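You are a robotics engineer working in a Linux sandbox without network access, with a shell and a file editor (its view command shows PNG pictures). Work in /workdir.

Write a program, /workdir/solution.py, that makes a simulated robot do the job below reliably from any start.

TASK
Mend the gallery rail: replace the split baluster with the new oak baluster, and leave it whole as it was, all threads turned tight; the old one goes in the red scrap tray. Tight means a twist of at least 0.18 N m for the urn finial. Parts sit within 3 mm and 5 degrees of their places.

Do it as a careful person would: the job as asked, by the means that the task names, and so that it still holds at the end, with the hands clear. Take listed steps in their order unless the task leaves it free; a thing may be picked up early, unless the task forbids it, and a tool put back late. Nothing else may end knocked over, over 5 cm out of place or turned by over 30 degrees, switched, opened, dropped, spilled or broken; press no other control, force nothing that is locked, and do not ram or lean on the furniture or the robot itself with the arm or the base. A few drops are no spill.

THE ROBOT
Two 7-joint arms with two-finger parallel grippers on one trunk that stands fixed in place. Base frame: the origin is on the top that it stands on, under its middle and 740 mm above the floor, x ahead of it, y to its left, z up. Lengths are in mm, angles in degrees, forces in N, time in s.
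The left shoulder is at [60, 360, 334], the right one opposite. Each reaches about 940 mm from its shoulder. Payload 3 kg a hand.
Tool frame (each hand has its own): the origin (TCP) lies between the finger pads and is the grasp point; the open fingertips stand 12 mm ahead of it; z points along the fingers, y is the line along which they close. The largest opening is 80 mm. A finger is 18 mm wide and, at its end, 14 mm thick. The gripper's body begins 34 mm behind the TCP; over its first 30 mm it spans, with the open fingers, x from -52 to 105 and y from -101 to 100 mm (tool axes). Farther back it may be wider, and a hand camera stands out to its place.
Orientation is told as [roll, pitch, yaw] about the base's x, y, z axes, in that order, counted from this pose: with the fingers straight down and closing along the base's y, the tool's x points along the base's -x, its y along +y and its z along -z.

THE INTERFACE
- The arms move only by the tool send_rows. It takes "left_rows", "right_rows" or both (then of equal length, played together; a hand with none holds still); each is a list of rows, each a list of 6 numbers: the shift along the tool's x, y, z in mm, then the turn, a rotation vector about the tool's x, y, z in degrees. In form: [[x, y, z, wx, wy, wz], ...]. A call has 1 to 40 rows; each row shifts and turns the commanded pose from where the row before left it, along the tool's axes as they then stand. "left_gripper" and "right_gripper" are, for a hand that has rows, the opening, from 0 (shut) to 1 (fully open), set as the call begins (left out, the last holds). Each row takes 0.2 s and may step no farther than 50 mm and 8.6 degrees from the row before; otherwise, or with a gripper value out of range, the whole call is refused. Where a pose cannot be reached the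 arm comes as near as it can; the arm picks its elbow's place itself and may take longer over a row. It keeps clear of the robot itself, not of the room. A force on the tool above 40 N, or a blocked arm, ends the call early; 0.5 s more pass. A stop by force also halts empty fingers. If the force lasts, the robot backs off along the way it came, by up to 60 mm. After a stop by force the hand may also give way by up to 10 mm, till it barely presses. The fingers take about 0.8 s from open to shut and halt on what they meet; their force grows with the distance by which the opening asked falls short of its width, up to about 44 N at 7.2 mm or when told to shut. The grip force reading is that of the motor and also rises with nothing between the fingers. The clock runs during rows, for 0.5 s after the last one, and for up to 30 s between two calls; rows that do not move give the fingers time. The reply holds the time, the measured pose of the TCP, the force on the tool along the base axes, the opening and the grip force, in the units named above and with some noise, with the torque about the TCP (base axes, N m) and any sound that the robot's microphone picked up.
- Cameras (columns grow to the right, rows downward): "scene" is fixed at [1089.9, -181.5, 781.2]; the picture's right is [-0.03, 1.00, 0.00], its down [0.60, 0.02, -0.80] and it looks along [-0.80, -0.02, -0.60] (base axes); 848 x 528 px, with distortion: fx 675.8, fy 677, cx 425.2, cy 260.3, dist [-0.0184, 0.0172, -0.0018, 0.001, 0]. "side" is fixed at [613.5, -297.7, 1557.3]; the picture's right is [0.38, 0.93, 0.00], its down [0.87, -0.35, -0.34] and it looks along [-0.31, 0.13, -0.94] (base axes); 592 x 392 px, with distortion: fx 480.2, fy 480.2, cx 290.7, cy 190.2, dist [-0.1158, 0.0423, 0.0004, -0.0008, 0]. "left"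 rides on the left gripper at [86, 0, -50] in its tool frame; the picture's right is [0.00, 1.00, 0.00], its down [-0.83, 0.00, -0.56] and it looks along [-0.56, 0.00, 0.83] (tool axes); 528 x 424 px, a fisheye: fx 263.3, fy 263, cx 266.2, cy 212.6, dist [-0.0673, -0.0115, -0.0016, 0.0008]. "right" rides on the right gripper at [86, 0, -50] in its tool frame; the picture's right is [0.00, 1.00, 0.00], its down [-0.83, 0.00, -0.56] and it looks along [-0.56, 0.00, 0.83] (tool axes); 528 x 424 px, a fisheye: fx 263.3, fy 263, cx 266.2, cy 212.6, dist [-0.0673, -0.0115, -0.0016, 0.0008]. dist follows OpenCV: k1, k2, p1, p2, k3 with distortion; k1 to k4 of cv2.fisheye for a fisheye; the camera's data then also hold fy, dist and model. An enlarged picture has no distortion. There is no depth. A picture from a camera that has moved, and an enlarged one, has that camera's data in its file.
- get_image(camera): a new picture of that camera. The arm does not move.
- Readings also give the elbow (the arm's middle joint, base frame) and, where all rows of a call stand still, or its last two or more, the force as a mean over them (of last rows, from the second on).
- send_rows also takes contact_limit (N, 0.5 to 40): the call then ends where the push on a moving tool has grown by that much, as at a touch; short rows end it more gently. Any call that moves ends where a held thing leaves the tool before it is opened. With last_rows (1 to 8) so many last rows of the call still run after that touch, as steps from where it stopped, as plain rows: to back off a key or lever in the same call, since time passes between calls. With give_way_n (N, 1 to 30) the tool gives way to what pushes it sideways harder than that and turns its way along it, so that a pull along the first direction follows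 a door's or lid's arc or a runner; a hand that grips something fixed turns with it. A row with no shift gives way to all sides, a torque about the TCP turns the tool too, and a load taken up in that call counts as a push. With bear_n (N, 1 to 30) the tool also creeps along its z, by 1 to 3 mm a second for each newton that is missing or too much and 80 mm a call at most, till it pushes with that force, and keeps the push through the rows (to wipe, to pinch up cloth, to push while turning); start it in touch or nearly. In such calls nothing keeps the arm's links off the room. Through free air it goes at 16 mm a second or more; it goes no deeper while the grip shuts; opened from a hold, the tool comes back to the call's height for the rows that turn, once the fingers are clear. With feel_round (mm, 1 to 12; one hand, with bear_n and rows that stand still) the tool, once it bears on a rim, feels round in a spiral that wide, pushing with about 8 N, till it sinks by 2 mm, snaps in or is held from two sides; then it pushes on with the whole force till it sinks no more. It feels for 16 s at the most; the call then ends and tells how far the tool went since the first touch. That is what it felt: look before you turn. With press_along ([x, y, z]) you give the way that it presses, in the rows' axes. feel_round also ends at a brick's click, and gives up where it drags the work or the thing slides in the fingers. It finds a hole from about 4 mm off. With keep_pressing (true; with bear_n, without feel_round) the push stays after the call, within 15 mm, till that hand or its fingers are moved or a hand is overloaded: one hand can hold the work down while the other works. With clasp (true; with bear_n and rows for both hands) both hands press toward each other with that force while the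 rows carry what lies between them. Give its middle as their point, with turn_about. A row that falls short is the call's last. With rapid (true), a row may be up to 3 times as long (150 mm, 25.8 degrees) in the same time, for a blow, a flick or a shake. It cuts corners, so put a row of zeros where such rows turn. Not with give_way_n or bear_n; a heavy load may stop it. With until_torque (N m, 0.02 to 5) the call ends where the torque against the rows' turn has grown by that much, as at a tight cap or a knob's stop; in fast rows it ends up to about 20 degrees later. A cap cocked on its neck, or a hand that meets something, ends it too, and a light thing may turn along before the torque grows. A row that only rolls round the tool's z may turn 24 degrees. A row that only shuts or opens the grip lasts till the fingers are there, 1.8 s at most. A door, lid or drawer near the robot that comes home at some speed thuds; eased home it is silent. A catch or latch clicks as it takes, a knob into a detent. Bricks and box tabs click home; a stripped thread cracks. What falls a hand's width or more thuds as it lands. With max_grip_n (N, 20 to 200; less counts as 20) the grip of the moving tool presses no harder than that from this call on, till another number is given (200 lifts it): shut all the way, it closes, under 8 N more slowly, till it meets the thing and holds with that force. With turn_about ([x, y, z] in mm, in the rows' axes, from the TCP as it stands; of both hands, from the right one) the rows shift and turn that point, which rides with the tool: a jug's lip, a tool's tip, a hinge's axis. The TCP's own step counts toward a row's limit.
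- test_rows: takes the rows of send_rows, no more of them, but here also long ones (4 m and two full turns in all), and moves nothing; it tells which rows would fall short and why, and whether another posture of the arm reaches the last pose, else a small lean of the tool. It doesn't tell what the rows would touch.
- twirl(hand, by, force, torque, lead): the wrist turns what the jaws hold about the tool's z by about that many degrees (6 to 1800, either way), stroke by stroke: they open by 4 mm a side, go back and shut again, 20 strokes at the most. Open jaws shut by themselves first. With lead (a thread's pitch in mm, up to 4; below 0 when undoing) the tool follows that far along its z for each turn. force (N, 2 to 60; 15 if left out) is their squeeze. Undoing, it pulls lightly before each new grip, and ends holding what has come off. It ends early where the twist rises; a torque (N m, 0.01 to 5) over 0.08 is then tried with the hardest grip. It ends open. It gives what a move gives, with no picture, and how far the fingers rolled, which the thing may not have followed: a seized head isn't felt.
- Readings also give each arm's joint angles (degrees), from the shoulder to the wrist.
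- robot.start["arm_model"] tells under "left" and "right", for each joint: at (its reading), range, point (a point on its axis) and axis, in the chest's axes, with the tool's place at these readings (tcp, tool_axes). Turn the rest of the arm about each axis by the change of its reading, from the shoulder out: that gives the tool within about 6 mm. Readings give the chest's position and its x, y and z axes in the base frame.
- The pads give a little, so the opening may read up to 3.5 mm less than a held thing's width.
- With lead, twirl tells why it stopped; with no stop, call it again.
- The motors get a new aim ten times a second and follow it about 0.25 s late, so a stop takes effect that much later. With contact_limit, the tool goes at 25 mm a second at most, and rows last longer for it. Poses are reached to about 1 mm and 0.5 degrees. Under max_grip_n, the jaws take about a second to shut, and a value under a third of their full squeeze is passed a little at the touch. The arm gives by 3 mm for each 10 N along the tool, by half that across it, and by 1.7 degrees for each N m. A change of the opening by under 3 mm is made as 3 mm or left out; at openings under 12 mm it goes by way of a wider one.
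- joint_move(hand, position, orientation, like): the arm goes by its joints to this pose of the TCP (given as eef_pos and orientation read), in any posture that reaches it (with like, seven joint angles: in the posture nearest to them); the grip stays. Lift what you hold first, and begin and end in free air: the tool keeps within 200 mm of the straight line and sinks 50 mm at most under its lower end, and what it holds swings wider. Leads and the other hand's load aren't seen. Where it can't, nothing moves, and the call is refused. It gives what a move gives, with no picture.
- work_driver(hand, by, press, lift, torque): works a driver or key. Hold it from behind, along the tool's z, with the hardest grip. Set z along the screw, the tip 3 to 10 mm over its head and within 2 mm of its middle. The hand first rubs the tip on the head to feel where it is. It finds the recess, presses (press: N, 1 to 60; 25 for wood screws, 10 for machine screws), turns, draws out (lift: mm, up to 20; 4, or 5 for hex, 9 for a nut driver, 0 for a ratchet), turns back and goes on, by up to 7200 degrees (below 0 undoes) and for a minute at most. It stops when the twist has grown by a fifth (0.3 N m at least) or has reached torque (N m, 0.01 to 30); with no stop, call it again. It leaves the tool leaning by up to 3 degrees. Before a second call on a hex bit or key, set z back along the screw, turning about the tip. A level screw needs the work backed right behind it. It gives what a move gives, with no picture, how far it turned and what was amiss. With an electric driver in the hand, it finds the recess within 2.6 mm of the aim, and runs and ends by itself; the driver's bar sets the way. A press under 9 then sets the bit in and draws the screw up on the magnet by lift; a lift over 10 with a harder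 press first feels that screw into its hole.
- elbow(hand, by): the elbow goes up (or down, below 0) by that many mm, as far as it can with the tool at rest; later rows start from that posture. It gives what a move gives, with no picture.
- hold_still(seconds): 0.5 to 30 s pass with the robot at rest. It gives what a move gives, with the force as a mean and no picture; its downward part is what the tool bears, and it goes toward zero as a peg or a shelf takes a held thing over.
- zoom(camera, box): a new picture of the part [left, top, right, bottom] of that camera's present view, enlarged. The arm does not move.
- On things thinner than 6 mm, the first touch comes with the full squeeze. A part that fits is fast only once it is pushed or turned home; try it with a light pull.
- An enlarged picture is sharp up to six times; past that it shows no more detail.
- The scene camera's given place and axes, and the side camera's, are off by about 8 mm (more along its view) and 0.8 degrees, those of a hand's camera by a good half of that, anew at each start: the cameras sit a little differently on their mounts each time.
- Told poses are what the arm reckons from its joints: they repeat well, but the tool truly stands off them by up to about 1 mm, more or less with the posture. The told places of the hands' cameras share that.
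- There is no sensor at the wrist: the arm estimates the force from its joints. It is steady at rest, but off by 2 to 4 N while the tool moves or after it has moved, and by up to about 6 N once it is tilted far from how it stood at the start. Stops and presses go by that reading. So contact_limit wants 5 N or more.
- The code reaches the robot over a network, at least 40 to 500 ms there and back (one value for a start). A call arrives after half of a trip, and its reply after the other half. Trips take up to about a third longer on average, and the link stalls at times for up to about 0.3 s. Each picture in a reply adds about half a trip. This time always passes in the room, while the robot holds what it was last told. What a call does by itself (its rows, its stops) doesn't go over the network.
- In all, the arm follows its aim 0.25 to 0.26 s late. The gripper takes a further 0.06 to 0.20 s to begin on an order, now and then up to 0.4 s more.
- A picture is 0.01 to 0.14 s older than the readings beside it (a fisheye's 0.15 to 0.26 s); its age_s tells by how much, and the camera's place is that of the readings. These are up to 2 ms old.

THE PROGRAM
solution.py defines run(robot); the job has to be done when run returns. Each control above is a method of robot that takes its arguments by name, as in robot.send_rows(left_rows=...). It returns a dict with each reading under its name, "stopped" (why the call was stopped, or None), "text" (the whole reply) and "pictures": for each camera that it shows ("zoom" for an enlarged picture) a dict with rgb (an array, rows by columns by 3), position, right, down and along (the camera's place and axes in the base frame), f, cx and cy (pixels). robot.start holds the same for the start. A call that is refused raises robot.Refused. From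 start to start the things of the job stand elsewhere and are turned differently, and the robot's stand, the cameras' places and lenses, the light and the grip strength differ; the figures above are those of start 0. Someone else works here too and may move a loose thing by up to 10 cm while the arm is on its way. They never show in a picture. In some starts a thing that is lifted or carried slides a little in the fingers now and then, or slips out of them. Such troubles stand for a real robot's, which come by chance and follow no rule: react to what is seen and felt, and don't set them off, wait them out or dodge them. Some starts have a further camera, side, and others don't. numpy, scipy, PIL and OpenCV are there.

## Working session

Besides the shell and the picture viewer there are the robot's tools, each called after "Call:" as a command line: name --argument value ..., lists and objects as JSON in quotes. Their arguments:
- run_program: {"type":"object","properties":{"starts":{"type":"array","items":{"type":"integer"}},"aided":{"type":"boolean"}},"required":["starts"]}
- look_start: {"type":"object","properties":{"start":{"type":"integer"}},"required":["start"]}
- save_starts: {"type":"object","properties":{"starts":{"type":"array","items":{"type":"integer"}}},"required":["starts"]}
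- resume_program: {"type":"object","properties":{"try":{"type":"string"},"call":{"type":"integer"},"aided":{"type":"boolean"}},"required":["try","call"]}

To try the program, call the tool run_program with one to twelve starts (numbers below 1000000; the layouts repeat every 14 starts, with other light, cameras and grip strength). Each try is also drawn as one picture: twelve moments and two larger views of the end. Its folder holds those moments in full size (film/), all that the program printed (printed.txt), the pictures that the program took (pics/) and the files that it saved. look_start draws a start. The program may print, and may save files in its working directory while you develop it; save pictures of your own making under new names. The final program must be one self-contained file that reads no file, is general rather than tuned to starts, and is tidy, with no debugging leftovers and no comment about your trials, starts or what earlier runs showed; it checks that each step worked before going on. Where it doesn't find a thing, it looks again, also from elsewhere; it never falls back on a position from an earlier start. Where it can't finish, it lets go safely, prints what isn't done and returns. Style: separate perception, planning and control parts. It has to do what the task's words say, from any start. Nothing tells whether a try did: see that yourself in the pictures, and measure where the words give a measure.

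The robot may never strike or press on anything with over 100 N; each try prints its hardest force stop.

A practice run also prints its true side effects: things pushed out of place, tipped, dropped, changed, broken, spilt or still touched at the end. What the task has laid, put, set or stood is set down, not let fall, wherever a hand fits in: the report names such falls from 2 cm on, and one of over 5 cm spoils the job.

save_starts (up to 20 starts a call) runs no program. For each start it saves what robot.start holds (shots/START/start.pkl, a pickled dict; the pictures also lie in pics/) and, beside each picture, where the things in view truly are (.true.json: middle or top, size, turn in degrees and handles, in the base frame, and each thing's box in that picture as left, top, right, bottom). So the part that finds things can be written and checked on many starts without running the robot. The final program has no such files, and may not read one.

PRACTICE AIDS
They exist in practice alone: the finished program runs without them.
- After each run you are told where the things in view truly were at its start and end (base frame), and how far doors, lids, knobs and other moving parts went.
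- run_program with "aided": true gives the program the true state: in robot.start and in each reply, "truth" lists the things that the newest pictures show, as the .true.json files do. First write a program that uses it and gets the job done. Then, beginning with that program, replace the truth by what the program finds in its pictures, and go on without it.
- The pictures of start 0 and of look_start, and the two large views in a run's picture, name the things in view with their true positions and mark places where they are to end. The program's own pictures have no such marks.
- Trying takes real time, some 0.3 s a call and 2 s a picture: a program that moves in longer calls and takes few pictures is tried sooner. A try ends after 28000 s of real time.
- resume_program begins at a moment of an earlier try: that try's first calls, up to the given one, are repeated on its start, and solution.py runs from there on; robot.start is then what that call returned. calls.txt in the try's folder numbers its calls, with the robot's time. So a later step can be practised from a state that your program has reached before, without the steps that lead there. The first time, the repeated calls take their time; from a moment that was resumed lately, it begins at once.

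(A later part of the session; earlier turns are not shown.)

```bash
cd /workdir; cat src/20_sight.py src/25_scene.py
```

```text
# =============================================================================
# Perception: pictures, and the pose of a part from its edges
# =============================================================================

CAMERA_ON_TOOL = pose((86, 0, -50), rotation(Y * -34.29) @ np.c_[Y, -X, Z])


class Mount:
    """How a hand's camera is off.

    pose: where it truly sits on its tool; drift: of its told place from the arm's readings; cast: of its colours
    """

    def __init__(self, drift=0.0):
        self.pose, self.drift, self.cast = CAMERA_ON_TOOL, drift, 0.0


class View:
    """A picture of a hand's camera. The cover is the part of the hand that blocks the view."""

    def __init__(self, picture, mount, cover=Shape()):
        self.picture, self.mount = picture, mount
        self.rgb = picture["rgb"]
        self.height, self.width = self.rgb.shape[:2]
        axes = Rotation.from_matrix(np.c_[picture["right"], picture["down"], picture["along"]]).as_matrix()
        self.tool = pose(np.array(picture["position"]) - mount.drift, axes) @ inverse(CAMERA_ON_TOOL)
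        self.cover = cover

    @property
    def camera(self):
        return self.tool @ self.mount.pose

    @cached_property
    def logarithm(self):
        return np.log(cv2.GaussianBlur(self.rgb.astype(np.float32), (0, 0), 0.6) + 20)

    @cached_property
    def tints(self):
        """Warmth (red over green) and yellowness (green over blue) of each pixel."""
        return -np.diff(np.log(cv2.GaussianBlur(self.rgb.astype(np.float32), (0, 0), 1) + 8), axis=2)

    def tints_at(self, points, others=Shape()):
        """Which of the points this view shows, and the tints there."""
        pixels, seen = self.project(points)
        seen[seen] = ~(self.cover.at(self.tool) + others).hides(self.camera[:3, 3], points[seen])
        u, v = np.moveaxis(np.rint(pixels * seen[..., None]).astype(int), -1, 0)
        return seen, self.tints[v, u]

    def colours_at(self, points, others=Shape()):
        """Which of the points this view shows, and which of them show each colour."""
        seen, tints = self.tints_at(points, others)
        warmth, yellowness = np.moveaxis(tints - self.mount.cast, -1, 0)
        return seen, {"table": seen & (warmth < -0.16) & (np.abs(yellowness) < 0.1),
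                      "wood": seen & (warmth > 0.03) & (warmth < 0.45) & (yellowness > 0.05),
                      "red": seen & (warmth > 0.45),
                      "blue": seen & (warmth < -0.15) & (yellowness < -0.28)}

    def project(self, points):
        """Pixels of points, and which of them lie in the picture."""
        p = self.picture
        x, y, z = np.moveaxis(apply(inverse(self.camera), points), -1, 0)
        if p.get("model") == "fisheye":
            radius = np.maximum(np.hypot(x, y), 1e-9)
            angle = np.arctan2(radius, z)
            bent = angle * np.polyval([*p["dist"][::-1], 1], angle ** 2)
            u, v, seen = x * bent / radius, y * bent / radius, (angle < 1.3) & (bent < 0.97)
        else:
            u, v, seen = x / np.maximum(z, 1), y / np.maximum(z, 1), z > 1
        u, v = u * p["f"] + p["cx"], v * p.get("fy", p["f"]) + p["cy"]
        return np.stack([u, v], -1), seen & (u > 2) & (u < self.width - 3) & (v > 2) & (v < self.height - 3)

    def visible_edges(self, shape, others, most):
        """Points on the outline and the creases of a shape that this view shows."""
        eye = self.camera[:3, 3]
        point, _, normal_a, normal_b = shape.edges.transpose(1, 0, 2)
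        sight = unit(eye - point)
        a, b = (sight * normal_a).sum(1), (sight * normal_b).sum(1)
        crease = (np.minimum(a, b) > 0) & ((normal_a * normal_b).sum(1) < 0.8)
        edges = shape.edges[(a * b < 0) | crease]
        pixels, seen = self.project(edges[:, 0])
        step = np.linalg.norm(self.project(edges[:, 0] + edges[:, 1] * EDGE_SPACING)[0] - pixels, axis=1)
        edges, step = edges[seen], step[seen]
        keep = np.diff(np.floor(np.cumsum(step) / max(4.0, step.sum() / (2 * most))), prepend=0) > 0
        edges = edges[keep]
        return edges[~(shape.blank() + others + self.cover.at(self.tool)).hides(eye, edges[:, 0])]

    def edges_across(self, pixels, normals, reach, count=6):
        """Offsets along the normals and strengths of the clearest edges that cross them."""
        offsets = np.arange(-reach - 2, reach + 3)
        line = pixels[:, None] + normals[:, None] * offsets[:, None]
        tangents = normals[:, None, ::-1] * [1, -1]
        profile = np.mean([cv2.remap(self.logarithm, (line + tangents * k).astype(np.float32), None,
                                     cv2.INTER_LINEAR, borderMode=cv2.BORDER_REPLICATE)
                           for k in (-3, -1.5, 0, 1.5, 3)], 0)
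        slope = np.linalg.norm(profile[:, 2:] - profile[:, :-2], axis=2)
        before, here, after = slope[:, :-2], slope[:, 1:-1], slope[:, 2:]
        strength = np.where((here > before) & (here >= after), here ** 2 / (here ** 2 + 0.12 ** 2), 0)
        place = offsets[2:-2] + 0.5 * (after - before) / np.maximum(2 * here - before - after, 1e-6)
        order = np.argsort(-strength * (1 - 0.3 * np.abs(offsets[2:-2]) / reach), axis=1)[:, :count]
        return np.take_along_axis(place, order, 1), np.take_along_axis(strength, order, 1)


Fit = namedtuple("Fit", "pose match count information")


def edge_observations(views, shape, others, centre, spread):
    """For each edge point: how it moves with the pose, the picture's edges near it, and its pixels per mm."""
    found = []
    for view in views:
        edges = view.visible_edges(shape, others, 1200 // max(len(views), 2))
        if len(edges) < 8:
            continue
        points = edges[:, 0]
        pixels = view.project(points)[0]
        along = unit(view.project(points + edges[:, 1] * 0.1)[0] - pixels)
        normals = along[:, ::-1] * [1, -1]
        slide = np.stack([((view.project(points + axis * 0.1)[0] - pixels) * normals).sum(1) / 0.1
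                          for axis in centre[:3, :3].T], 1)
        motion = np.c_[slide, np.radians(np.cross(apply(inverse(centre), points), slide))]
        reach = int(np.clip(2.5 * np.percentile(np.linalg.norm(motion * spread, axis=1), 80), 4, 70))
        found.append((motion, *view.edges_across(pixels, normals, reach), np.linalg.norm(slide, axis=1)))
    return [np.concatenate(column) for column in zip(*found)]


def align(observations, starts, width, prior, stiffness):
    """Draws each start onto the picture's edges; gives the best change of pose, its match and its information."""
    motion, places, strengths, scale = observations
    fine = np.hypot(0.7, 0.15 * scale)
    change = starts
    for blur in np.r_[np.geomspace(1, 0.08, 8), 0, 0, 0]:
        tolerance = np.hypot(fine, blur * np.linalg.norm(motion * width, axis=1))
        miss = places - (change @ motion.T)[..., None]
        weights = strengths * np.exp(-0.5 * (miss / (1.5 * tolerance[:, None])) ** 2)
        best = weights.argmax(2)[..., None]
        miss, match = (np.take_along_axis(a, best, 2)[..., 0] for a in (miss, weights))
        weight = match / tolerance ** 2 * min(1.0, 150 / len(motion))
        information = (motion.T * weight[:, None]) @ motion
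        pull = (weight * miss) @ motion + (prior - change) * stiffness
        change = change + np.linalg.solve(information + np.diag(stiffness), pull[..., None])[..., 0]
    winner = np.argmax(match.mean(1) - 0.002 * ((change - prior) ** 2 * stiffness).sum(1))
    return change[winner], match[winner].mean(), information[winner]


def fit_pose(views, shape, guess, spread, others=Shape(), pivot=None):
    """The pose near the guess at which the shape's edges lie best on those in the pictures.

    spread: how far the guess may be off along and about the axes of the pivot,
    which is the guess itself unless given.
    """
    pivot = guess if pivot is None else pivot
    spread = np.array(spread, float)
    total, random = np.zeros(6), np.random.default_rng(0)
    for search, tries in ((spread, 48), (np.minimum(spread, [1.5] * 3 + [0.7] * 3), 12),
                          (np.minimum(spread, [0.4] * 3 + [0.2] * 3), 1)):
        centre = pivot @ twist(total)
        observations = edge_observations(views, shape.at(centre @ inverse(pivot) @ guess), others, centre, search)
        if not observations:
            return Fit(guess, 0.0, 0, np.zeros((6, 6)))
        starts = np.r_[np.zeros((1, 6)), random.normal(0, search, (tries - 1, 6))]
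        change, match, information = align(observations, starts, search / 3, -total, spread ** -2.0)
        total = untwist(twist(total) @ twist(change))
    return Fit(pivot @ twist(total) @ inverse(pivot) @ guess, match, len(observations[0]), information)


def zoom_boxes(view, shape, others, margin, largest=190):
    """Square parts of the picture that together show the shape."""
    points = view.visible_edges(shape, others, 600)[:, 0]
    if len(points) < 8:
        return []
    pixels = view.project(points)[0]
    pad = margin * view.picture["f"] / np.linalg.norm(points - view.camera[:3, 3], axis=1).min() + 4
    long = pixels[:, np.argmax(np.ptp(pixels, axis=0))]
    count = min(int(np.ptp(long) / largest) + 1, 3)
    groups = ((long - long.min()) / (np.ptp(long) + 1) * count).astype(int)
    boxes = []
    for group in np.unique(groups):
        low, high = pixels[groups == group].min(0), pixels[groups == group].max(0)
        side = int(np.clip((high - low).max() + 2 * pad, 70, 300))
        left, top = np.clip((low + high - side) / 2, 0, [view.width - side, view.height - side]).astype(int).tolist()
        boxes.append([left, top, left + side, top + side])
    return boxes


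def solve_mount(sightings):
    """The camera's place on the tool and the frame's pose, from fits of the frame made from several tool poses.

    Each sighting is the tool's pose, the mount that the fit assumed, and the fit.
    """
    arm_error = np.diag(np.array([0.4] * 3 + [0.06] * 3) ** 2)
    first = sightings[0][2].pose
    frame = flat_pose(*first[:2, 3], 0, heading(first[:3, 0]))
    whiteners = [np.linalg.inv(np.linalg.cholesky(np.linalg.inv(fit.information + 1e-3 * np.eye(6)) + arm_error))
                 for _, _, fit in sightings]

    def residuals(x):
        mount, found = CAMERA_ON_TOOL @ twist(x[:6]), frame @ twist(x[6:])
        misses = [whitener @ untwist(inverse(fit.pose) @ tool @ assumed @ inverse(tool @ mount) @ found)
                  for (tool, assumed, fit), whitener in zip(sightings, whiteners)]
        return np.r_[np.ravel(misses), x[:3] / 5, x[3:6] / 0.6, x[8] / 0.4, x[9:11] / 0.05]

    result = least_squares(residuals, np.zeros(12), loss="soft_l1", f_scale=2)
    return CAMERA_ON_TOOL @ twist(result.x[:6]), frame @ twist(result.x[6:])


# =============================================================================
# Perception: the table from above, and where things lie on it
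# =============================================================================

CELL = 5.0
GRID = np.stack(np.meshgrid(np.arange(-500, 950, CELL), np.arange(-800, 800, CELL), [0.0], indexing="ij"), -1)[:, :, 0]


def on_grid(layer, points):
    index = np.rint((np.asarray(points)[..., :2] - GRID[0, 0, :2]) / CELL).astype(int)
    index = np.clip(index, 0, np.array(layer.shape) - 1)
    return layer[index[..., 0], index[..., 1]]


def room_inside(mask):
    return (ndimage.distance_transform_edt(mask) - ndimage.distance_transform_edt(~mask)) * CELL


def best_rectangle(layer, size):
    """The rectangle of that size, turned in any way, that takes in most of a layer."""
    side, (length, width), found = int(np.hypot(*layer.shape)), (np.array(size) / CELL).astype(int), []
    centre = np.array(layer.shape[::-1]) / 2
    for yaw in range(180):
        warp = cv2.getRotationMatrix2D(tuple(centre), yaw, 1)
        warp[:, 2] += side / 2 - centre
        share = cv2.blur(cv2.warpAffine(layer.astype(np.float32), warp, (side, side)), (length, width))
        found.append((share.max(), warp, np.argwhere(share > share.max() - 0.002).mean(0)))
    _, warp, (row, column) = max(found, key=lambda option: option[0])
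    rows, columns = np.indices((side, side))
    inside = (np.abs(rows - row) < width / 2) & (np.abs(columns - column) < length / 2)
    return cv2.warpAffine(inside.astype(np.float32), warp, layer.shape[::-1], flags=cv2.WARP_INVERSE_MAP) > 0.5


def colour_cast(views):
    """How far a camera's tints are off, going by the table, which is the coolest large patch at the robot's foot."""
    points = GRID[np.linalg.norm(GRID - X * 130, axis=-1) < 260]
    tints = np.concatenate([tints[seen] for seen, tints in (view.tints_at(points) for view in views)])
    return np.median(tints[tints[:, 0] < np.percentile(tints[:, 0], 40)], 0) - TABLE_TINT


class Table:
    """Where the table top is, and where it has been seen bare. The robot's feet stand on it."""

    def __init__(self, feet):
        self.from_feet = np.min([np.linalg.norm(GRID - foot, axis=-1) for foot in feet], 0)
        self.bare = np.zeros(GRID.shape[:2], bool)
        self.inside = np.full(self.bare.shape, -1000.0)

    def map(self, views):
        share = share_of_colour(views, GRID, "table")
        bare = ndimage.binary_opening(share > 0, iterations=2)
        if bare.sum() * CELL ** 2 < 400 ** 2:
            raise Trouble("the table is not in sight")
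        inside = best_rectangle(np.sqrt(share) + 40 * (self.from_feet < 25), TABLE_SIZE)
        self.bare, self.inside = bare & inside, room_inside(inside)

    def depth(self, points):
        """How far points lie inside the table's edge."""
        return on_grid(self.inside, points)


def colour_layers(views, colour, height, others):
    """For a level above the table: how much it looks like a thing of that colour, and how much like the table."""
    shown, thing, table = np.zeros((3,) + GRID.shape[:2], np.float32)
    for view in views:
        seen, colours = view.colours_at(GRID + Z * height, others)
        shown += seen
        thing += colours[colour]
        table += colours["table"]
    shown = np.maximum(shown, 1)
    return (thing - table) / shown, (np.minimum(2 * table, shown) - thing) / shown


def outline_candidates(views, colour, slabs, allowed, others=Shape(), count=4):
    """Flat poses at which slabs (length, width, height) of that colour show against the table, the best first."""
    layers = [colour_layers(views, colour, height, others) for _, _, height in slabs]
    yaws = np.arange(0, 180, 180 if slabs[0][0] == slabs[0][1] else 4)
    scores = np.zeros((len(yaws),) + allowed.shape, np.float32)
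    for (length, width, _), (thing, table) in zip(slabs, layers):
        span = np.arange(-int(length / CELL / 2) - 12, int(length / CELL / 2) + 13) * CELL
        x, y = np.meshgrid(span, span, indexing="ij")
        for score, yaw in zip(scores, np.radians(yaws)):
            beyond = np.maximum(np.abs(x * np.cos(yaw) + y * np.sin(yaw)) - length / 2,
                                np.abs(y * np.cos(yaw) - x * np.sin(yaw)) - width / 2)
            for layer, kernel in ((thing, np.clip(0.5 - beyond / CELL, 0, 1)), (table, (beyond > 4) & (beyond < 20))):
                score += cv2.filter2D(layer, -1, (kernel / kernel.sum()).astype(np.float32)) / len(slabs)
    best, found = np.where(allowed, scores.max(0), -1), []
    while len(found) < count and best.max() > 0.4:
        cell = np.unravel_index(np.argmax(best), best.shape)
        found.append(flat_pose(*GRID[cell], yaws[np.argmax(scores[:, cell[0], cell[1]])]))
        best[np.linalg.norm(GRID - GRID[cell], axis=-1) < 30] = -1
    return found


def share_of_colour(views, points, colour, others=Shape()):
    """For each point, the share of the views of it that show that colour there."""
    looks = [view.colours_at(points, others) for view in views]
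    return sum(colours[colour] for _, colours in looks) / np.maximum(sum(seen for seen, _ in looks), 2)


# =============================================================================
# Perception: what is known of the scene
# =============================================================================

CLUTTER_HEIGHT, LOW_CLUTTER_HEIGHT = 280.0, 170.0


def boxes_over(mask, height, strip=10):
    """Boxes on the table that cover a mask, strip by strip."""
    spans = []
    for column in range(0, mask.shape[1] - strip, strip):
        for rows, in ndimage.find_objects(ndimage.label(mask[:, column:column + strip].any(1))[0]):
            columns = column + np.flatnonzero(mask[rows, column:column + strip].any(0))
            low, high = GRID[rows.start, columns[0]], GRID[rows.stop - 1, columns[-1]]
            spans.append((low[0], high[0], low[1], high[1], 0, height))
    return Boxes.spanning(*spans)


class Scene:
    """The parts of the job, the table, and whatever else stands on it."""

    def __init__(self, feet):
        self.table = Table(feet)
        self.clutter = Boxes.spanning((-500, 950, -800, 800, 0, CLUTTER_HEIGHT))
        self.frame = Part("gallery base", FRAME_KIND)
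        self.balusters = [Part("baluster", BALUSTER_KIND, flat_pose(x, 0, BALUSTER_SEAT)) for x in MORTISES]
        self.sub_rail = Part("sub rail", SUB_RAIL_KIND, flat_pose(0, 0, POST_TOP))
        self.top_rail = Part("top rail", TOP_RAIL_KIND, flat_pose(0, 0, TOP_RAIL_SEAT))
        self.finials = [Part("finial", FINIAL_KIND, flat_pose(x, 0, FINIAL_SEAT)) for x in STUDS]
        self.new = Part("new baluster", BALUSTER_KIND)
        self.tray = Part("scrap tray", TRAY_KIND)
        self.split = None
        self.parts = [self.frame, *self.balusters, self.sub_rail, self.top_rail, *self.finials, self.new, self.tray]
        for part in self.parts:
            if part.seat is not None:
                part.put(part.seat, self.frame)

    def seated(self):
        return [part for part in self.parts if part.base is self.frame]

    def loose(self):
        return [part for part in self.parts if part.base is None and part.offset is not None]

    def standing(self, skip=()):
        """The parts with a known place, apart from those in a hand."""
        seated = self.seated() if self.frame.offset is not None else []
        return [part for part in self.loose() + seated if part not in skip]

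    def lying_on(self, part):
        """What has to come off before this part can be taken."""
        if part.base is not self.frame:
            return []
        return [other for other in self.seated() if other.seat[2, 3] > part.seat[2, 3]]

    def in_tray(self, part):
        if part.base is not None or part.offset is None or self.tray.offset is None:
            return False
        return (np.abs(apply(inverse(self.tray.pose), part.middle)) < [80, 50, 40]).all()

    def assembly(self, skip=()):
        """The frame with all that sits in it, as one shape."""
        return sum((part.kind.shape.at(part.offset) for part in self.seated() if part not in skip), FRAME)

    def screens(self, skip=()):
        """The parts as obstacles to the view. The tray is open, so it hides nothing."""
        return sum((part.kind.shape.blank().at(part.pose) for part in self.standing(skip) if part is not self.tray),
                   Shape())

    def boxes(self, skip=()):
        return sum((part.kind.boxes.at(part.pose) for part in self.standing(skip)), Boxes())

    def obstacles(self, skip=()):
        return self.boxes(skip) + self.clutter

    def footprint(self, parts):
        """Distance of each grid cell from these parts, seen from above."""
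        mask = np.zeros(GRID.shape[:2], np.uint8)
        for part in parts:
            boxes = part.kind.boxes.at(part.pose)
            corners = boxes.centre[:, None] + (boxes.half[:, None] * CORNERS) @ boxes.axes.transpose(0, 2, 1)
            cells = np.rint((corners.reshape(-1, 3) - GRID[0, 0])[:, 1::-1] / CELL).astype(np.int32)
            cv2.fillConvexPoly(mask, cv2.convexHull(cells), 1)
        return ndimage.distance_transform_edt(mask == 0) * CELL if mask.any() else np.full(mask.shape, 1000.0)

    def mark_clutter(self):
        """Takes every patch of the table that is neither bare nor explained for an obstacle.

        The assembly card leans away from the gallery, so it is low on that side.
        """
        table, near_parts = self.table, self.footprint(self.standing())
        near_robot = (table.from_feet < 150) | (np.linalg.norm(GRID, axis=-1) < 100)
        unknown = ~table.bare & (table.inside > 10) & (near_parts > 70) & ~near_robot
        unknown, low = ndimage.binary_opening(unknown, iterations=3), self.footprint([self.frame]) < 130
        table.bare |= (near_parts < 30) & (table.inside > 0) & ~near_robot
        self.clutter = boxes_over(unknown & low, LOW_CLUTTER_HEIGHT) + boxes_over(unknown & ~low, CLUTTER_HEIGHT)

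    def nearest_work(self, foot):
        """The end of the gallery that lies nearest to an arm's foot."""
        if self.frame.offset is None:
            return X * 250
        ends = apply(self.frame.pose, [X * x for x in STUDS])
        return ends[np.argmin(np.linalg.norm(ends - foot, axis=1))]

    def within_room(self, points):
        """Not negative where a hand is over the table or high in front of the robot."""
        x, y, z = points.T
        high = np.minimum.reduce([z - 350, x, 720 - x, 520 - np.abs(y)])
        return np.maximum(self.table.depth(points) + 100, high)
```

```bash
cd /workdir; cat src/40_control.py src/45_scout.py
```

```text
# =============================================================================
# Control
# =============================================================================

STILL = [0.0] * 6
WIGGLE = np.array([1.5, 1.5, -2.0, 0.5, 0.5, 1.2])


class Link:
    """Passes calls to the robot and keeps its newest readings."""

    def __init__(self, robot):
        self.robot = robot
        self.readings = dict(robot.start)
        self.hands = {name: Hand(self, name) for name in HANDS}

    def call(self, control, **arguments):
        try:
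            reply = getattr(self.robot, control)(**arguments)
        except self.robot.Refused as refusal:
            raise NoWay(f"{control} was refused: {refusal}")
        self.readings.update(reply)
        for hand in self.hands.values():
            hand.arm.q = hand.read("joint angles")
        return reply


class Hand:
    """One arm with its gripper and camera.

    aim: the pose that it has been told to take; way_back: poses that lead from there into free air
    """

    def __init__(self, link, name):
        self.link, self.name = link, name
        start = link.readings
        picture = start["pictures"][name]
        self.mount = Mount(View(picture, Mount()).tool[:3, 3] - self.read("eef_pos"))
        self.calibrated = False
        self.first_view = View(picture, self.mount)
        self.arm = Arm(name, start["arm_model"][name], pose(start["chest position"], np.transpose(start["chest axes"])))
        self.aim = self.pose
        self.at_rest = True
        self.opening = FULL_OPENING
        self.way_back = []

    def read(self, what):
        return np.array(self.link.readings[f"{self.name}_{what}"], float)

    @property
    def pose(self):
        axes = Rotation.from_euler("xyz", self.read("orientation"), degrees=True).as_matrix()
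        return pose(self.read("eef_pos"), axes @ FINGERS_DOWN)

    @property
    def width(self):
        return float(self.read("gripper_width"))

    def error(self):
        """From where the tool is to where it should be, in its own axes."""
        return untwist(inverse(self.pose) @ self.aim)

    def send(self, rows, **options):
        """Plays rows. Tells whether they ended early at the touch that was asked for."""
        rows = np.round(rows, 4).tolist()
        self.at_rest = not np.any(rows[-1])
        for first in range(0, len(rows), 40):
            stopped = self.link.call("send_rows", **{f"{self.name}_rows": rows[first:first + 40]}, **options)["stopped"]
            if stopped:
                self.aim = self.pose
                if "as much as was asked" not in stopped:
                    raise Trouble(f"the {self.name} hand was stopped: {stopped}")
                return True
        return False

    def line(self, target, step=25.0, swing=6.0, trim=0.0, via=(), **options):
        """Goes straight to a pose, taking out that share of the present error. Tells whether a touch ended it."""
        way = [self.aim]
        for corner in (*via, target):
            way += interpolate(way[-1], corner, step, swing)
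        rows = [untwist(inverse(a) @ b) for a, b in zip(way, way[1:])]
        rows[0] += trim * np.clip(self.error(), -2, 2)
        if self.send(rows, **options):
            return True
        self.aim = target
        error = self.error()
        if np.linalg.norm(error[:3]) > 12 or np.linalg.norm(error[3:]) > 5:
            self.aim = self.pose
            self.arm.refused = np.r_[self.arm.refused, self.arm.solve(target, self.arm.q)[0]]
            raise NoWay(f"the {self.name} arm fell short")
        return False

    def glide(self, target, limit=9):
        """Goes straight to a pose where nothing should be in the way."""
        if self.line(target, step=5, contact_limit=limit):
            raise Trouble(f"something is in the way of the {self.name} hand")

    def lower(self, target):
        """Goes slowly down to a pose or to a touch; tells whether it touched. A stop well short is tried again."""
        touched = self.line(target, step=2, contact_limit=6)
        if touched and self.pose[2, 3] - target[2, 3] > 5.5:
            self.aim = raised(target, self.pose[2, 3] - target[2, 3])
            self.send([STILL])
            touched = self.line(target, step=1, contact_limit=7)
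        return touched

    def back_out(self):
        if self.way_back and angle_between(self.aim[:3, 0], self.way_back[0][:3, 0]) > 10:
            self.roll_to(pose(self.aim[:3, 3], self.way_back[0][:3, :3]))
        while self.way_back:
            self.glide(self.way_back[0], 15)
            del self.way_back[0]

    def roll(self, angle, opening=None, rise=0.0):
        """Rolls round the fingers' axis, having set them to an opening first, if one is given."""
        count = int(abs(angle) / 20) + 1
        rows = [[0, 0, 0, 0, 0, angle / count]] * count + [[0, 0, -rise, 0, 0, 0]] * bool(rise)
        if opening is None:
            self.send(rows)
        else:
            self.send([STILL] + rows, **{f"{self.name}_gripper": opening / FULL_OPENING})
        self.aim = backed(self.aim @ turn(Z, angle), rise)

    def room_to_roll(self, angle, ahead=0.0):
        """How much of a roll the arm can make with some to spare, from that far ahead along the fingers."""
        step = np.copysign(4.0, angle)
        rows = [[0, 0, float(ahead), 0, 0, 0]] + [[0, 0, 0, 0, 0, float(step)]] * min(int(angle / step) + 2, 39)
        short = re.search(r"row (\d+)", self.link.call("test_rows", **{f"{self.name}_rows": rows})["text"])
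        return step * np.clip(int(short[1]) - 3, 0, angle / step) if short else angle

    def roll_to(self, target):
        """Rolls round the fingers' axis to the target's side, then goes to it."""
        self.roll(heading(self.aim[:3, :3].T @ target[:3, 0]))
        self.line(target, trim=0.6)

    def settle(self, points, tolerance=0.3, tries=12):
        """Shakes off the joints' friction till these points of the tool stand over where they should."""
        for attempt in range(tries):
            miss = (apply(self.pose, points) - apply(self.aim, points))[:, :2]
            if np.linalg.norm(miss, axis=1).max() < tolerance + 0.04 * attempt:
                break
            self.send([WIGGLE, untwist(inverse(twist(WIGGLE))) + 0.5 * np.clip(self.error(), -2, 2), STILL])

    def follow(self, postures):
        """Moves through postures, in steps short enough to keep to the planned way."""
        for goal in postures:
            ends = self.arm.tool_at([self.arm.q, goal])[:, :3, 3]
            count = int(max(np.abs(goal - self.arm.q)[:6].max() / 45, abs(goal - self.arm.q)[6] / 90,
                            np.linalg.norm(ends[1] - ends[0]) / 200)) + 1
            for q in np.linspace(self.arm.q, goal, count + 1)[1:]:
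                self.step_to(q)

    def step_to(self, q):
        """Goes to a posture by the joints or, where the robot will not, by rows along the same way."""
        *via, T = self.arm.tool_at(np.linspace(self.arm.q, q, 7)[1:])
        angles = Rotation.from_matrix(T[:3, :3] @ FINGERS_DOWN).as_euler("xyz", degrees=True)
        try:
            stopped = self.link.call("joint_move", hand=self.name, position=T[:3, 3].tolist(),
                                     orientation=angles.tolist(), like=q.tolist())["stopped"]
            self.aim, self.at_rest = self.pose if stopped else T, False
        except NoWay:
            stopped = self.line(T, step=10, swing=3, via=via, contact_limit=15) and "it met something"
        if stopped:
            raise Trouble(f"the {self.name} arm was stopped: {stopped}")

    def open(self, width):
        self.opening = width
        if abs(width - self.width) > 2:
            self.send([STILL], **{f"{self.name}_gripper": min(width / FULL_OPENING, 1.0)})

    def close(self, force=200):
        self.send([STILL, STILL], max_grip_n=force, **{f"{self.name}_gripper": 0.0})

    def grips(self, part):
        return -4 < self.width - width_held(part, inverse(part.offset)) < 2.5 and self.read("grip_force") > 5

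    def twirl(self, angle, torque):
        """One stroke down a thread. Gives why it ended early, if it did."""
        reply = self.link.call("twirl", hand=self.name, by=float(angle), lead=THREAD_PITCH, force=40, torque=torque)
        self.aim, self.at_rest = self.pose, True
        return reply["stopped"] or ""

    def twist_felt(self):
        """The torque against a forward roll."""
        return -self.read("moment") @ self.pose[:3, 2]

    def cover(self):
        boxes = hand_boxes(self.width)
        return solid(Boxes(*(a[[0, -4, -3, -2, -1]] for a in (boxes.centre, boxes.axes, boxes.half))), 0.8)

    def picture(self, control, **arguments):
        if not self.at_rest:
            self.send([STILL])
        picture, = self.link.call(control, camera=self.name, **arguments)["pictures"].values()
        return View(picture, self.mount, self.cover())

    def look(self):
        return self.picture("get_image")

    def close_ups(self, shape, others, margin):
        """Enlarged pictures of where the shape is expected."""
        expected = copy(self.first_view)
        expected.tool, expected.cover = self.pose, self.cover()
        return [self.picture("zoom", box=box) for box in zoom_boxes(expected, shape, others, margin)]


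class Body:
    """Both arms, moved on planned ways. While one works, the other rests."""

    def __init__(self, hands, scene):
        self.hands, self.scene = hands, scene
        self.planner = Planner({name: hand.arm for name, hand in hands.items()}, scene)

    def held(self, hand):
        return next((part for part in self.scene.parts if part.base is hand), None)

    def other(self, hand):
        return next(other for other in self.hands.values() if other is not hand)

    def load(self, hand):
        part = self.held(hand)
        return part.kind.boxes.at(part.offset) if part else Boxes()

    def travel(self, hand, q):
        hand.follow(self.planner.route(hand.arm, hand.arm.q, q, hand.width, self.load(hand)))

    def rest(self, hand):
        q = self.planner.rest_posture(hand.arm)
        if np.abs(q - hand.arm.q).max() > 8:
            self.travel(hand, q)

    def visit(self, hand, poses):
        """Goes to the first of these poses that it can reach; tells whether there was one."""
        for T in poses:
            for reach in self.planner.reaches(hand.arm, [T], hand.width, margin=TRAVEL_MARGIN, load=self.load(hand))[:1]:
                self.rest(self.other(hand))
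                with suppress(NoWay):
                    self.travel(hand, reach.postures[0])
                    return True
        return False


# =============================================================================
# Control: looking for parts and measuring them
# =============================================================================

SURVEY = np.array([(400, 250, 0), (300, -50, 0), (100, -150, 0), (-50, 150, 0)], float)
AROUND = np.array([(0, 0, 0), (110, 110, 0), (-110, 110, 0), (0, -150, 0)], float)
GALLERY_SLABS = [(394, 48, 176), (400, 62, 20)]
SHAFT = np.outer(np.arange(14, 128, 2), Z)
ROUGH_MATCH, GOOD_MATCH, PLAIN_MATCH = 0.4, 0.55, 0.7
FINE_SPREAD = np.array([1.5, 1.5, 1.5, 0.6, 0.6, 1.2])
FRAME_SPREAD = (4, 4, 1, 0.15, 0.15, 1.2)
LEANING_SPREAD = (8, 8, 10, 8, 7, 4)
HELD_SPREAD = (4, 0.5, 4, 0.5, 5, 0.5)


def level_with(part, T):
    """The middle of a part at pose T, with z up and x the way that it is longest."""
    boxes = part.kind.boxes
    longest = T[:3, np.argmax(boxes.half.max(0))]
    return flat_pose(*apply(T, boxes.centre.mean(0)), heading(longest))


def misplacement(part, A, B):
    """How far a part's corners lie apart between two of its poses."""
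    corners = part.kind.boxes.centre[0] + part.kind.boxes.half[0] * CORNERS
    return np.linalg.norm(apply(A, corners) - apply(B, corners), axis=1).max()


def poses_over(part, T):
    """Tool poses from which to see a loose part at pose T, the best first."""
    level = level_with(part, T)
    return [viewing_pose(level[:3, 3], heading(level[:3, 0]) + side, far)
            for far in (280, 380, 500) for side in (90, -90, 45, -45, 135, -135, 0, 180)]


def poses_beside(frame):
    """Tool poses from which to see all of the gallery from the side, the best first."""
    target, yaw = apply(frame.pose, Z * 120), heading(frame.pose[:3, 0])
    return [viewing_pose(target, yaw + bearing, far, lean)
            for lean in (25, 12) for far in (330, 400) for bearing in (90, 270, 65, 115, 245, 295)]


def fit_resting(close, far, part, guesses, others):
    """The best fit of a loose part near one of the guesses: flat on the table, unless it plainly leans on something."""
    shape, level = part.kind.shape, level_with(part, guesses[0])
    flat = max((fit_pose(close, shape, guess, (4, 4, 0.05, 0.05, 0.05, 3), others, level) for guess in guesses),
               key=lambda fit: fit.match)
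    if flat.match > PLAIN_MATCH or part.kind is TRAY_KIND:
        return flat
    rough = [fit_pose(close + far, shape, raised(guess, 10), LEANING_SPREAD, others, level) for guess in guesses]
    leaning = max((fit_pose(close, shape, fit.pose, FINE_SPREAD, others, level) for fit in rough), key=lambda fit: fit.match)
    return leaning if leaning.match > flat.match + 0.08 else flat


class Scout:
    """Keeps the scene up to date with the hands' cameras."""

    def __init__(self, body):
        self.body, self.scene = body, body.scene
        self.views = []

    def overview(self, hand, targets):
        """Pictures of places on the table from high up."""
        views = []
        for target in targets:
            away = heading(target - hand.arm.foot)
            if self.body.visit(hand, [viewing_pose(target, away + side, 540) for side in (180, 135, -135, 90, -90, 0)]):
                views.append(hand.look())
        return views

    def explore(self, hand):
        """Gets to know the table, the gallery with its split baluster, the new one and the tray."""
        scene = self.scene
        views = self.overview(hand, SURVEY)
        if not views:
            raise Trouble("there is no place to look from")
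        hand.mount.cast = colour_cast(views)
        self.views += views
        scene.table.map(self.views)
        self.find_gallery(self.views)
        whole, enlarged = self.calibrate(hand)
        self.views += whole
        scene.table.map(self.views)
        split = self.find_split(enlarged)
        for part in (scene.tray, scene.new):
            if not self.recognise(hand, part, self.views):
                self.search(part)
        scene.mark_clutter()
        scene.split, scene.new.seat, split.name = split, split.seat, "split baluster"

    def find_gallery(self, views):
        scene = self.scene
        slabs = GALLERY_SLABS[scene.top_rail.base is not scene.frame:]
        fits = [fit_pose([view], scene.assembly(), guess, (8, 8, 4, 0.6, 0.6, 3))
                for guess in outline_candidates(views, "wood", slabs, scene.table.inside > 0) for view in views]
        fits = [fit for fit in fits if fit.match > 0.45]
        if not fits:
            raise Trouble("the gallery is not in sight")
        T = max(fits, key=lambda fit: fit.match * min(fit.count, 300)).pose
        if scene.frame.offset is not None and T[:3, 0] @ scene.frame.pose[:3, 0] < 0:
            T = T @ turn(Z, 180)
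        scene.frame.note(flat_pose(*T[:2, 3], 0, heading(T[:3, 0])))

    def calibrate(self, hand):
        """Measures where the camera sits on the tool, by looking at the gallery from several sides.

        Gives the whole and the enlarged pictures that it took.
        """
        scene, sightings, whole, enlarged = self.scene, [], [], []
        shape, others = scene.assembly(), scene.screens([scene.frame] + scene.seated())
        target, yaw = apply(scene.frame.pose, Z * 110), heading(scene.frame.pose[:3, 0])
        for bearing, lean in ((90, 15), (45, 0), (315, 0), (270, 15), (225, 0), (135, 0)):
            if not self.body.visit(hand, [viewing_pose(target, yaw + bearing, far, lean) for far in (330, 390)]):
                continue
            whole.append(hand.look())
            rough = fit_pose(whole[-1:], shape, scene.frame.pose, (7, 7, 5, 0.6, 0.6, 1.5), others)
            views = hand.close_ups(shape.at(rough.pose), others, 3)
            fit = fit_pose(views, shape, rough.pose, (2, 2, 2, 0.6, 0.6, 0.6), others)
            if fit.match > GOOD_MATCH:
                sightings.append((views[0].tool, hand.mount.pose, fit))
                enlarged += views
        if len(sightings) < 3:
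            raise Trouble(f"the {hand.name} camera could not be calibrated")
        hand.mount.pose, frame = solve_mount(sightings)
        scene.frame.note(frame)
        hand.mount.cast, hand.calibrated = colour_cast(whole), True
        return whole, enlarged

    def taped(self, part, views):
        """How plainly a band of blue tape shows on a baluster, from 0 to 1."""
        shares = share_of_colour(views, apply(part.pose, SHAFT), "blue", self.scene.screens([part]))
        return ndimage.uniform_filter1d(shares, 3).max()

    def find_split(self, views):
        marks = [self.taped(baluster, views) for baluster in self.scene.balusters]
        second, best = sorted(marks)[-2:]
        if best < second + 0.2:
            raise Trouble("no baluster is marked as split")
        return self.scene.balusters[np.argmax(marks)]

    def recognise(self, hand, part, views):
        """Picks a loose part out in these views and makes sure of it from close by. Tells whether it did."""
        scene, kind = self.scene, part.kind
        known = [other for other in scene.standing([part, scene.tray]) if not other.lost]
        others = solid(scene.boxes([other for other in scene.parts if other not in known]))
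        allowed = (scene.table.inside > 0) & (scene.footprint(known) > 0)
        candidates = []
        for size, restings in resting_sizes(kind).items():
            for spot in outline_candidates(views, kind.colour, [size], allowed, others):
                guesses = [spot @ resting for resting in restings]
                fits = [fit_pose(views, kind.shape, guess, (5, 5, 0.05, 0.05, 0.05, 5), others, spot) for guess in guesses]
                candidates.append((max(fit.match for fit in fits), [fit.pose for fit in fits]))
        for match, guesses in sorted(candidates, key=lambda candidate: -candidate[0])[:3]:
            if match > 0.25 and self.body.visit(hand, poses_over(part, guesses[0])):
                close = hand.close_ups(kind.shape.at(guesses[0]), others, 15)
                fit = fit_resting(close, views, part, guesses, others)
                if fit.match > GOOD_MATCH:
                    part.note(fit.pose)
                    return True
        return False

    def find_in_seat(self, part):
        """Looks whether a part that was lost over its seat has fallen into it, or nearly. Tells whether it has."""
        scene = self.scene
        if part.seat is None or part.offset is None:
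            return False
        seat = min(turns_of(part, part.seat), key=lambda T: misplacement(part, scene.frame.pose @ T, part.pose))
        if misplacement(part, scene.frame.pose @ seat, part.pose) > 130:
            return False
        hand = self.post(poses_beside(scene.frame))
        views, others = self.measure(hand, scene.frame), scene.screens([part])
        fits = [fit_pose(views, part.kind.shape, scene.frame.pose @ raised(seat, rise), (2, 2, 5, 3, 3, 1), others)
                for rise in np.linspace(0, handling(part).entry, 4)]
        fit = max(fits, key=lambda fit: fit.match)
        if fit.match < GOOD_MATCH or fit.count < 30:
            return False
        found = inverse(scene.frame.pose) @ fit.pose
        part.lost, part.astray = False, part.kind is not FINIAL_KIND and misplacement(part, found, seat) > 2.5
        part.put(found if part.astray else raised(seat, (part.kind is FINIAL_KIND) * THREAD_LENGTH), scene.frame)
        return True

    def search(self, part):
        """Looks for a lost part round where it was, in its seat, then all over the table, with either hand."""
        rounds = [SURVEY] if part.offset is None else [part.middle * [1, 1, 0] + AROUND, SURVEY]
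        for hand in sorted(self.body.hands.values(), key=lambda hand: not hand.calibrated):
            for targets in rounds:
                views = self.overview(hand, targets)
                if part is self.scene.frame:
                    return self.find_gallery(views)
                if not hand.calibrated:
                    self.calibrate(hand)
                if self.recognise(hand, part, views) or (targets is not SURVEY and self.find_in_seat(part)):
                    return
        raise Trouble(f"the {part.name} was not found")

    def sight(self, hand, shape, guess, spread, others, pivot):
        """Fits a shape in the whole picture, then in enlarged parts of it. Gives its pose and those, or None."""
        fit = fit_pose([hand.look()], shape, guess, spread, others, pivot)
        if fit.match > ROUGH_MATCH:
            views = hand.close_ups(shape.at(fit.pose), others, 3)
            fit = fit_pose(views, shape, fit.pose, np.minimum(spread, FINE_SPREAD), others,
                           fit.pose @ inverse(guess) @ pivot)
            if fit.match > GOOD_MATCH:
                return fit.pose, views
        return None, []

    def measure(self, hand, part):
        """Measures a loose part, or the frame that bears it, from where the hand is. Gives the pictures."""
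        scene, held = self.scene, self.body.held(hand)
        blind = held.kind.shape.blank().at(held.pose) if held else Shape()
        if scene.frame in (part, part.base):
            part, shape, spread = scene.frame, scene.assembly(), FRAME_SPREAD
            others, pivot = scene.screens([part] + scene.seated()), part.pose
        else:
            shape, spread = part.kind.shape, (3, 3, 0.05, 0.05, 0.05, 2)
            others, pivot = scene.screens([part]), level_with(part, part.pose)
        T, views = self.sight(hand, shape, part.pose, spread, others + blind, pivot)
        if T is None:
            part.lose()
            raise Trouble(f"the {part.name} is not where it was")
        part.note(T)
        return views

    def confirm(self, hand, part):
        """Makes sure at a glance that a part is still where it is taken to be."""
        unscrewed = part.kind is FINIAL_KIND and part.base is self.scene.frame and not part.tight
        spread = (1.5, 1.5, 3 if unscrewed else 0.05, 0.05, 0.05, 0.5)
        fit = fit_pose([hand.look()], part.kind.shape, part.pose, spread, self.scene.screens([part]),
                       level_with(part, part.pose))
        if fit.match < ROUGH_MATCH or misplacement(part, fit.pose, part.pose) > (9 if unscrewed else 4):
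            if part.base is None:
                part.lose()
            raise Trouble(f"the {part.name} is not where it was")

    def measure_held(self, hand, part):
        """Measures how a part lies between the fingers."""
        if not hand.grips(part):
            raise Trouble(f"the {part.name} has left the fingers")
        for spread in (HELD_SPREAD, np.multiply(HELD_SPREAD, [3, 1, 3, 1, 3, 1])):
            T, _ = self.sight(hand, part.kind.shape, part.pose, spread, self.scene.screens(), hand.pose)
            if T is not None:
                return part.note(T)
        raise Trouble(f"the {part.name} does not lie properly in the fingers")

    def stays_down(self, hand, part):
        """Whether the frame has stayed on the table while a finial was lifted off it."""
        scene, seat = self.scene, self.scene.frame.pose @ part.seat
        fit = fit_pose([hand.look()], scene.assembly(), scene.frame.pose, (2, 2, 6, 0.2, 0.8, 0.5),
                       FINIAL.blank().at(part.pose), seat)
        return fit.match > ROUGH_MATCH and (fit.pose @ part.seat)[2, 3] < seat[2, 3] + 5

    def stud_foot(self, hand, part):
        """Where the stud for a held finial comes out of the top rail."""
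        scene, seat = self.scene, self.scene.frame.pose @ part.seat
        shape = STUD.at(pose(-Z * FINIAL_SEAT)) + hole(circle(3.55, 0))
        others = FINIAL.blank().at(part.pose) + TOP_RAIL.blank().at(scene.top_rail.pose)
        views = hand.close_ups(turned((15, 0), (15, 1)).at(seat), others, 3)
        fit = fit_pose(views, shape, seat, (1.5, 1.5, 0.02, 0.02, 0.02, 0.01), others)
        return (fit.pose if fit.match > GOOD_MATCH else seat)[:3, 3]

    def inspect(self):
        """Looks at the mended gallery from the side and into the tray, and notes what is out of place."""
        scene = self.scene
        hand = self.post(poses_beside(scene.frame))
        views = self.measure(hand, scene.frame)
        for part in scene.seated():
            fit = fit_pose(views, part.kind.shape, part.pose, (0.3, 0.3, 3, 0.3, 0.5, 0.01), scene.screens([part]))
            if fit.count > 30 and (fit.match < ROUGH_MATCH or misplacement(part, fit.pose, part.pose) > 2.5):
                part.astray = True
        hand = self.post(poses_over(scene.tray, scene.tray.pose))
        self.measure(hand, scene.tray)
        self.measure(hand, scene.split)

    def post(self, poses):
        """Brings a calibrated hand to one of these poses, and gives that hand."""
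        for hand in self.body.hands.values():
            if hand.calibrated and self.body.visit(hand, poses):
                return hand
        raise Trouble("there is no place to look from")
```

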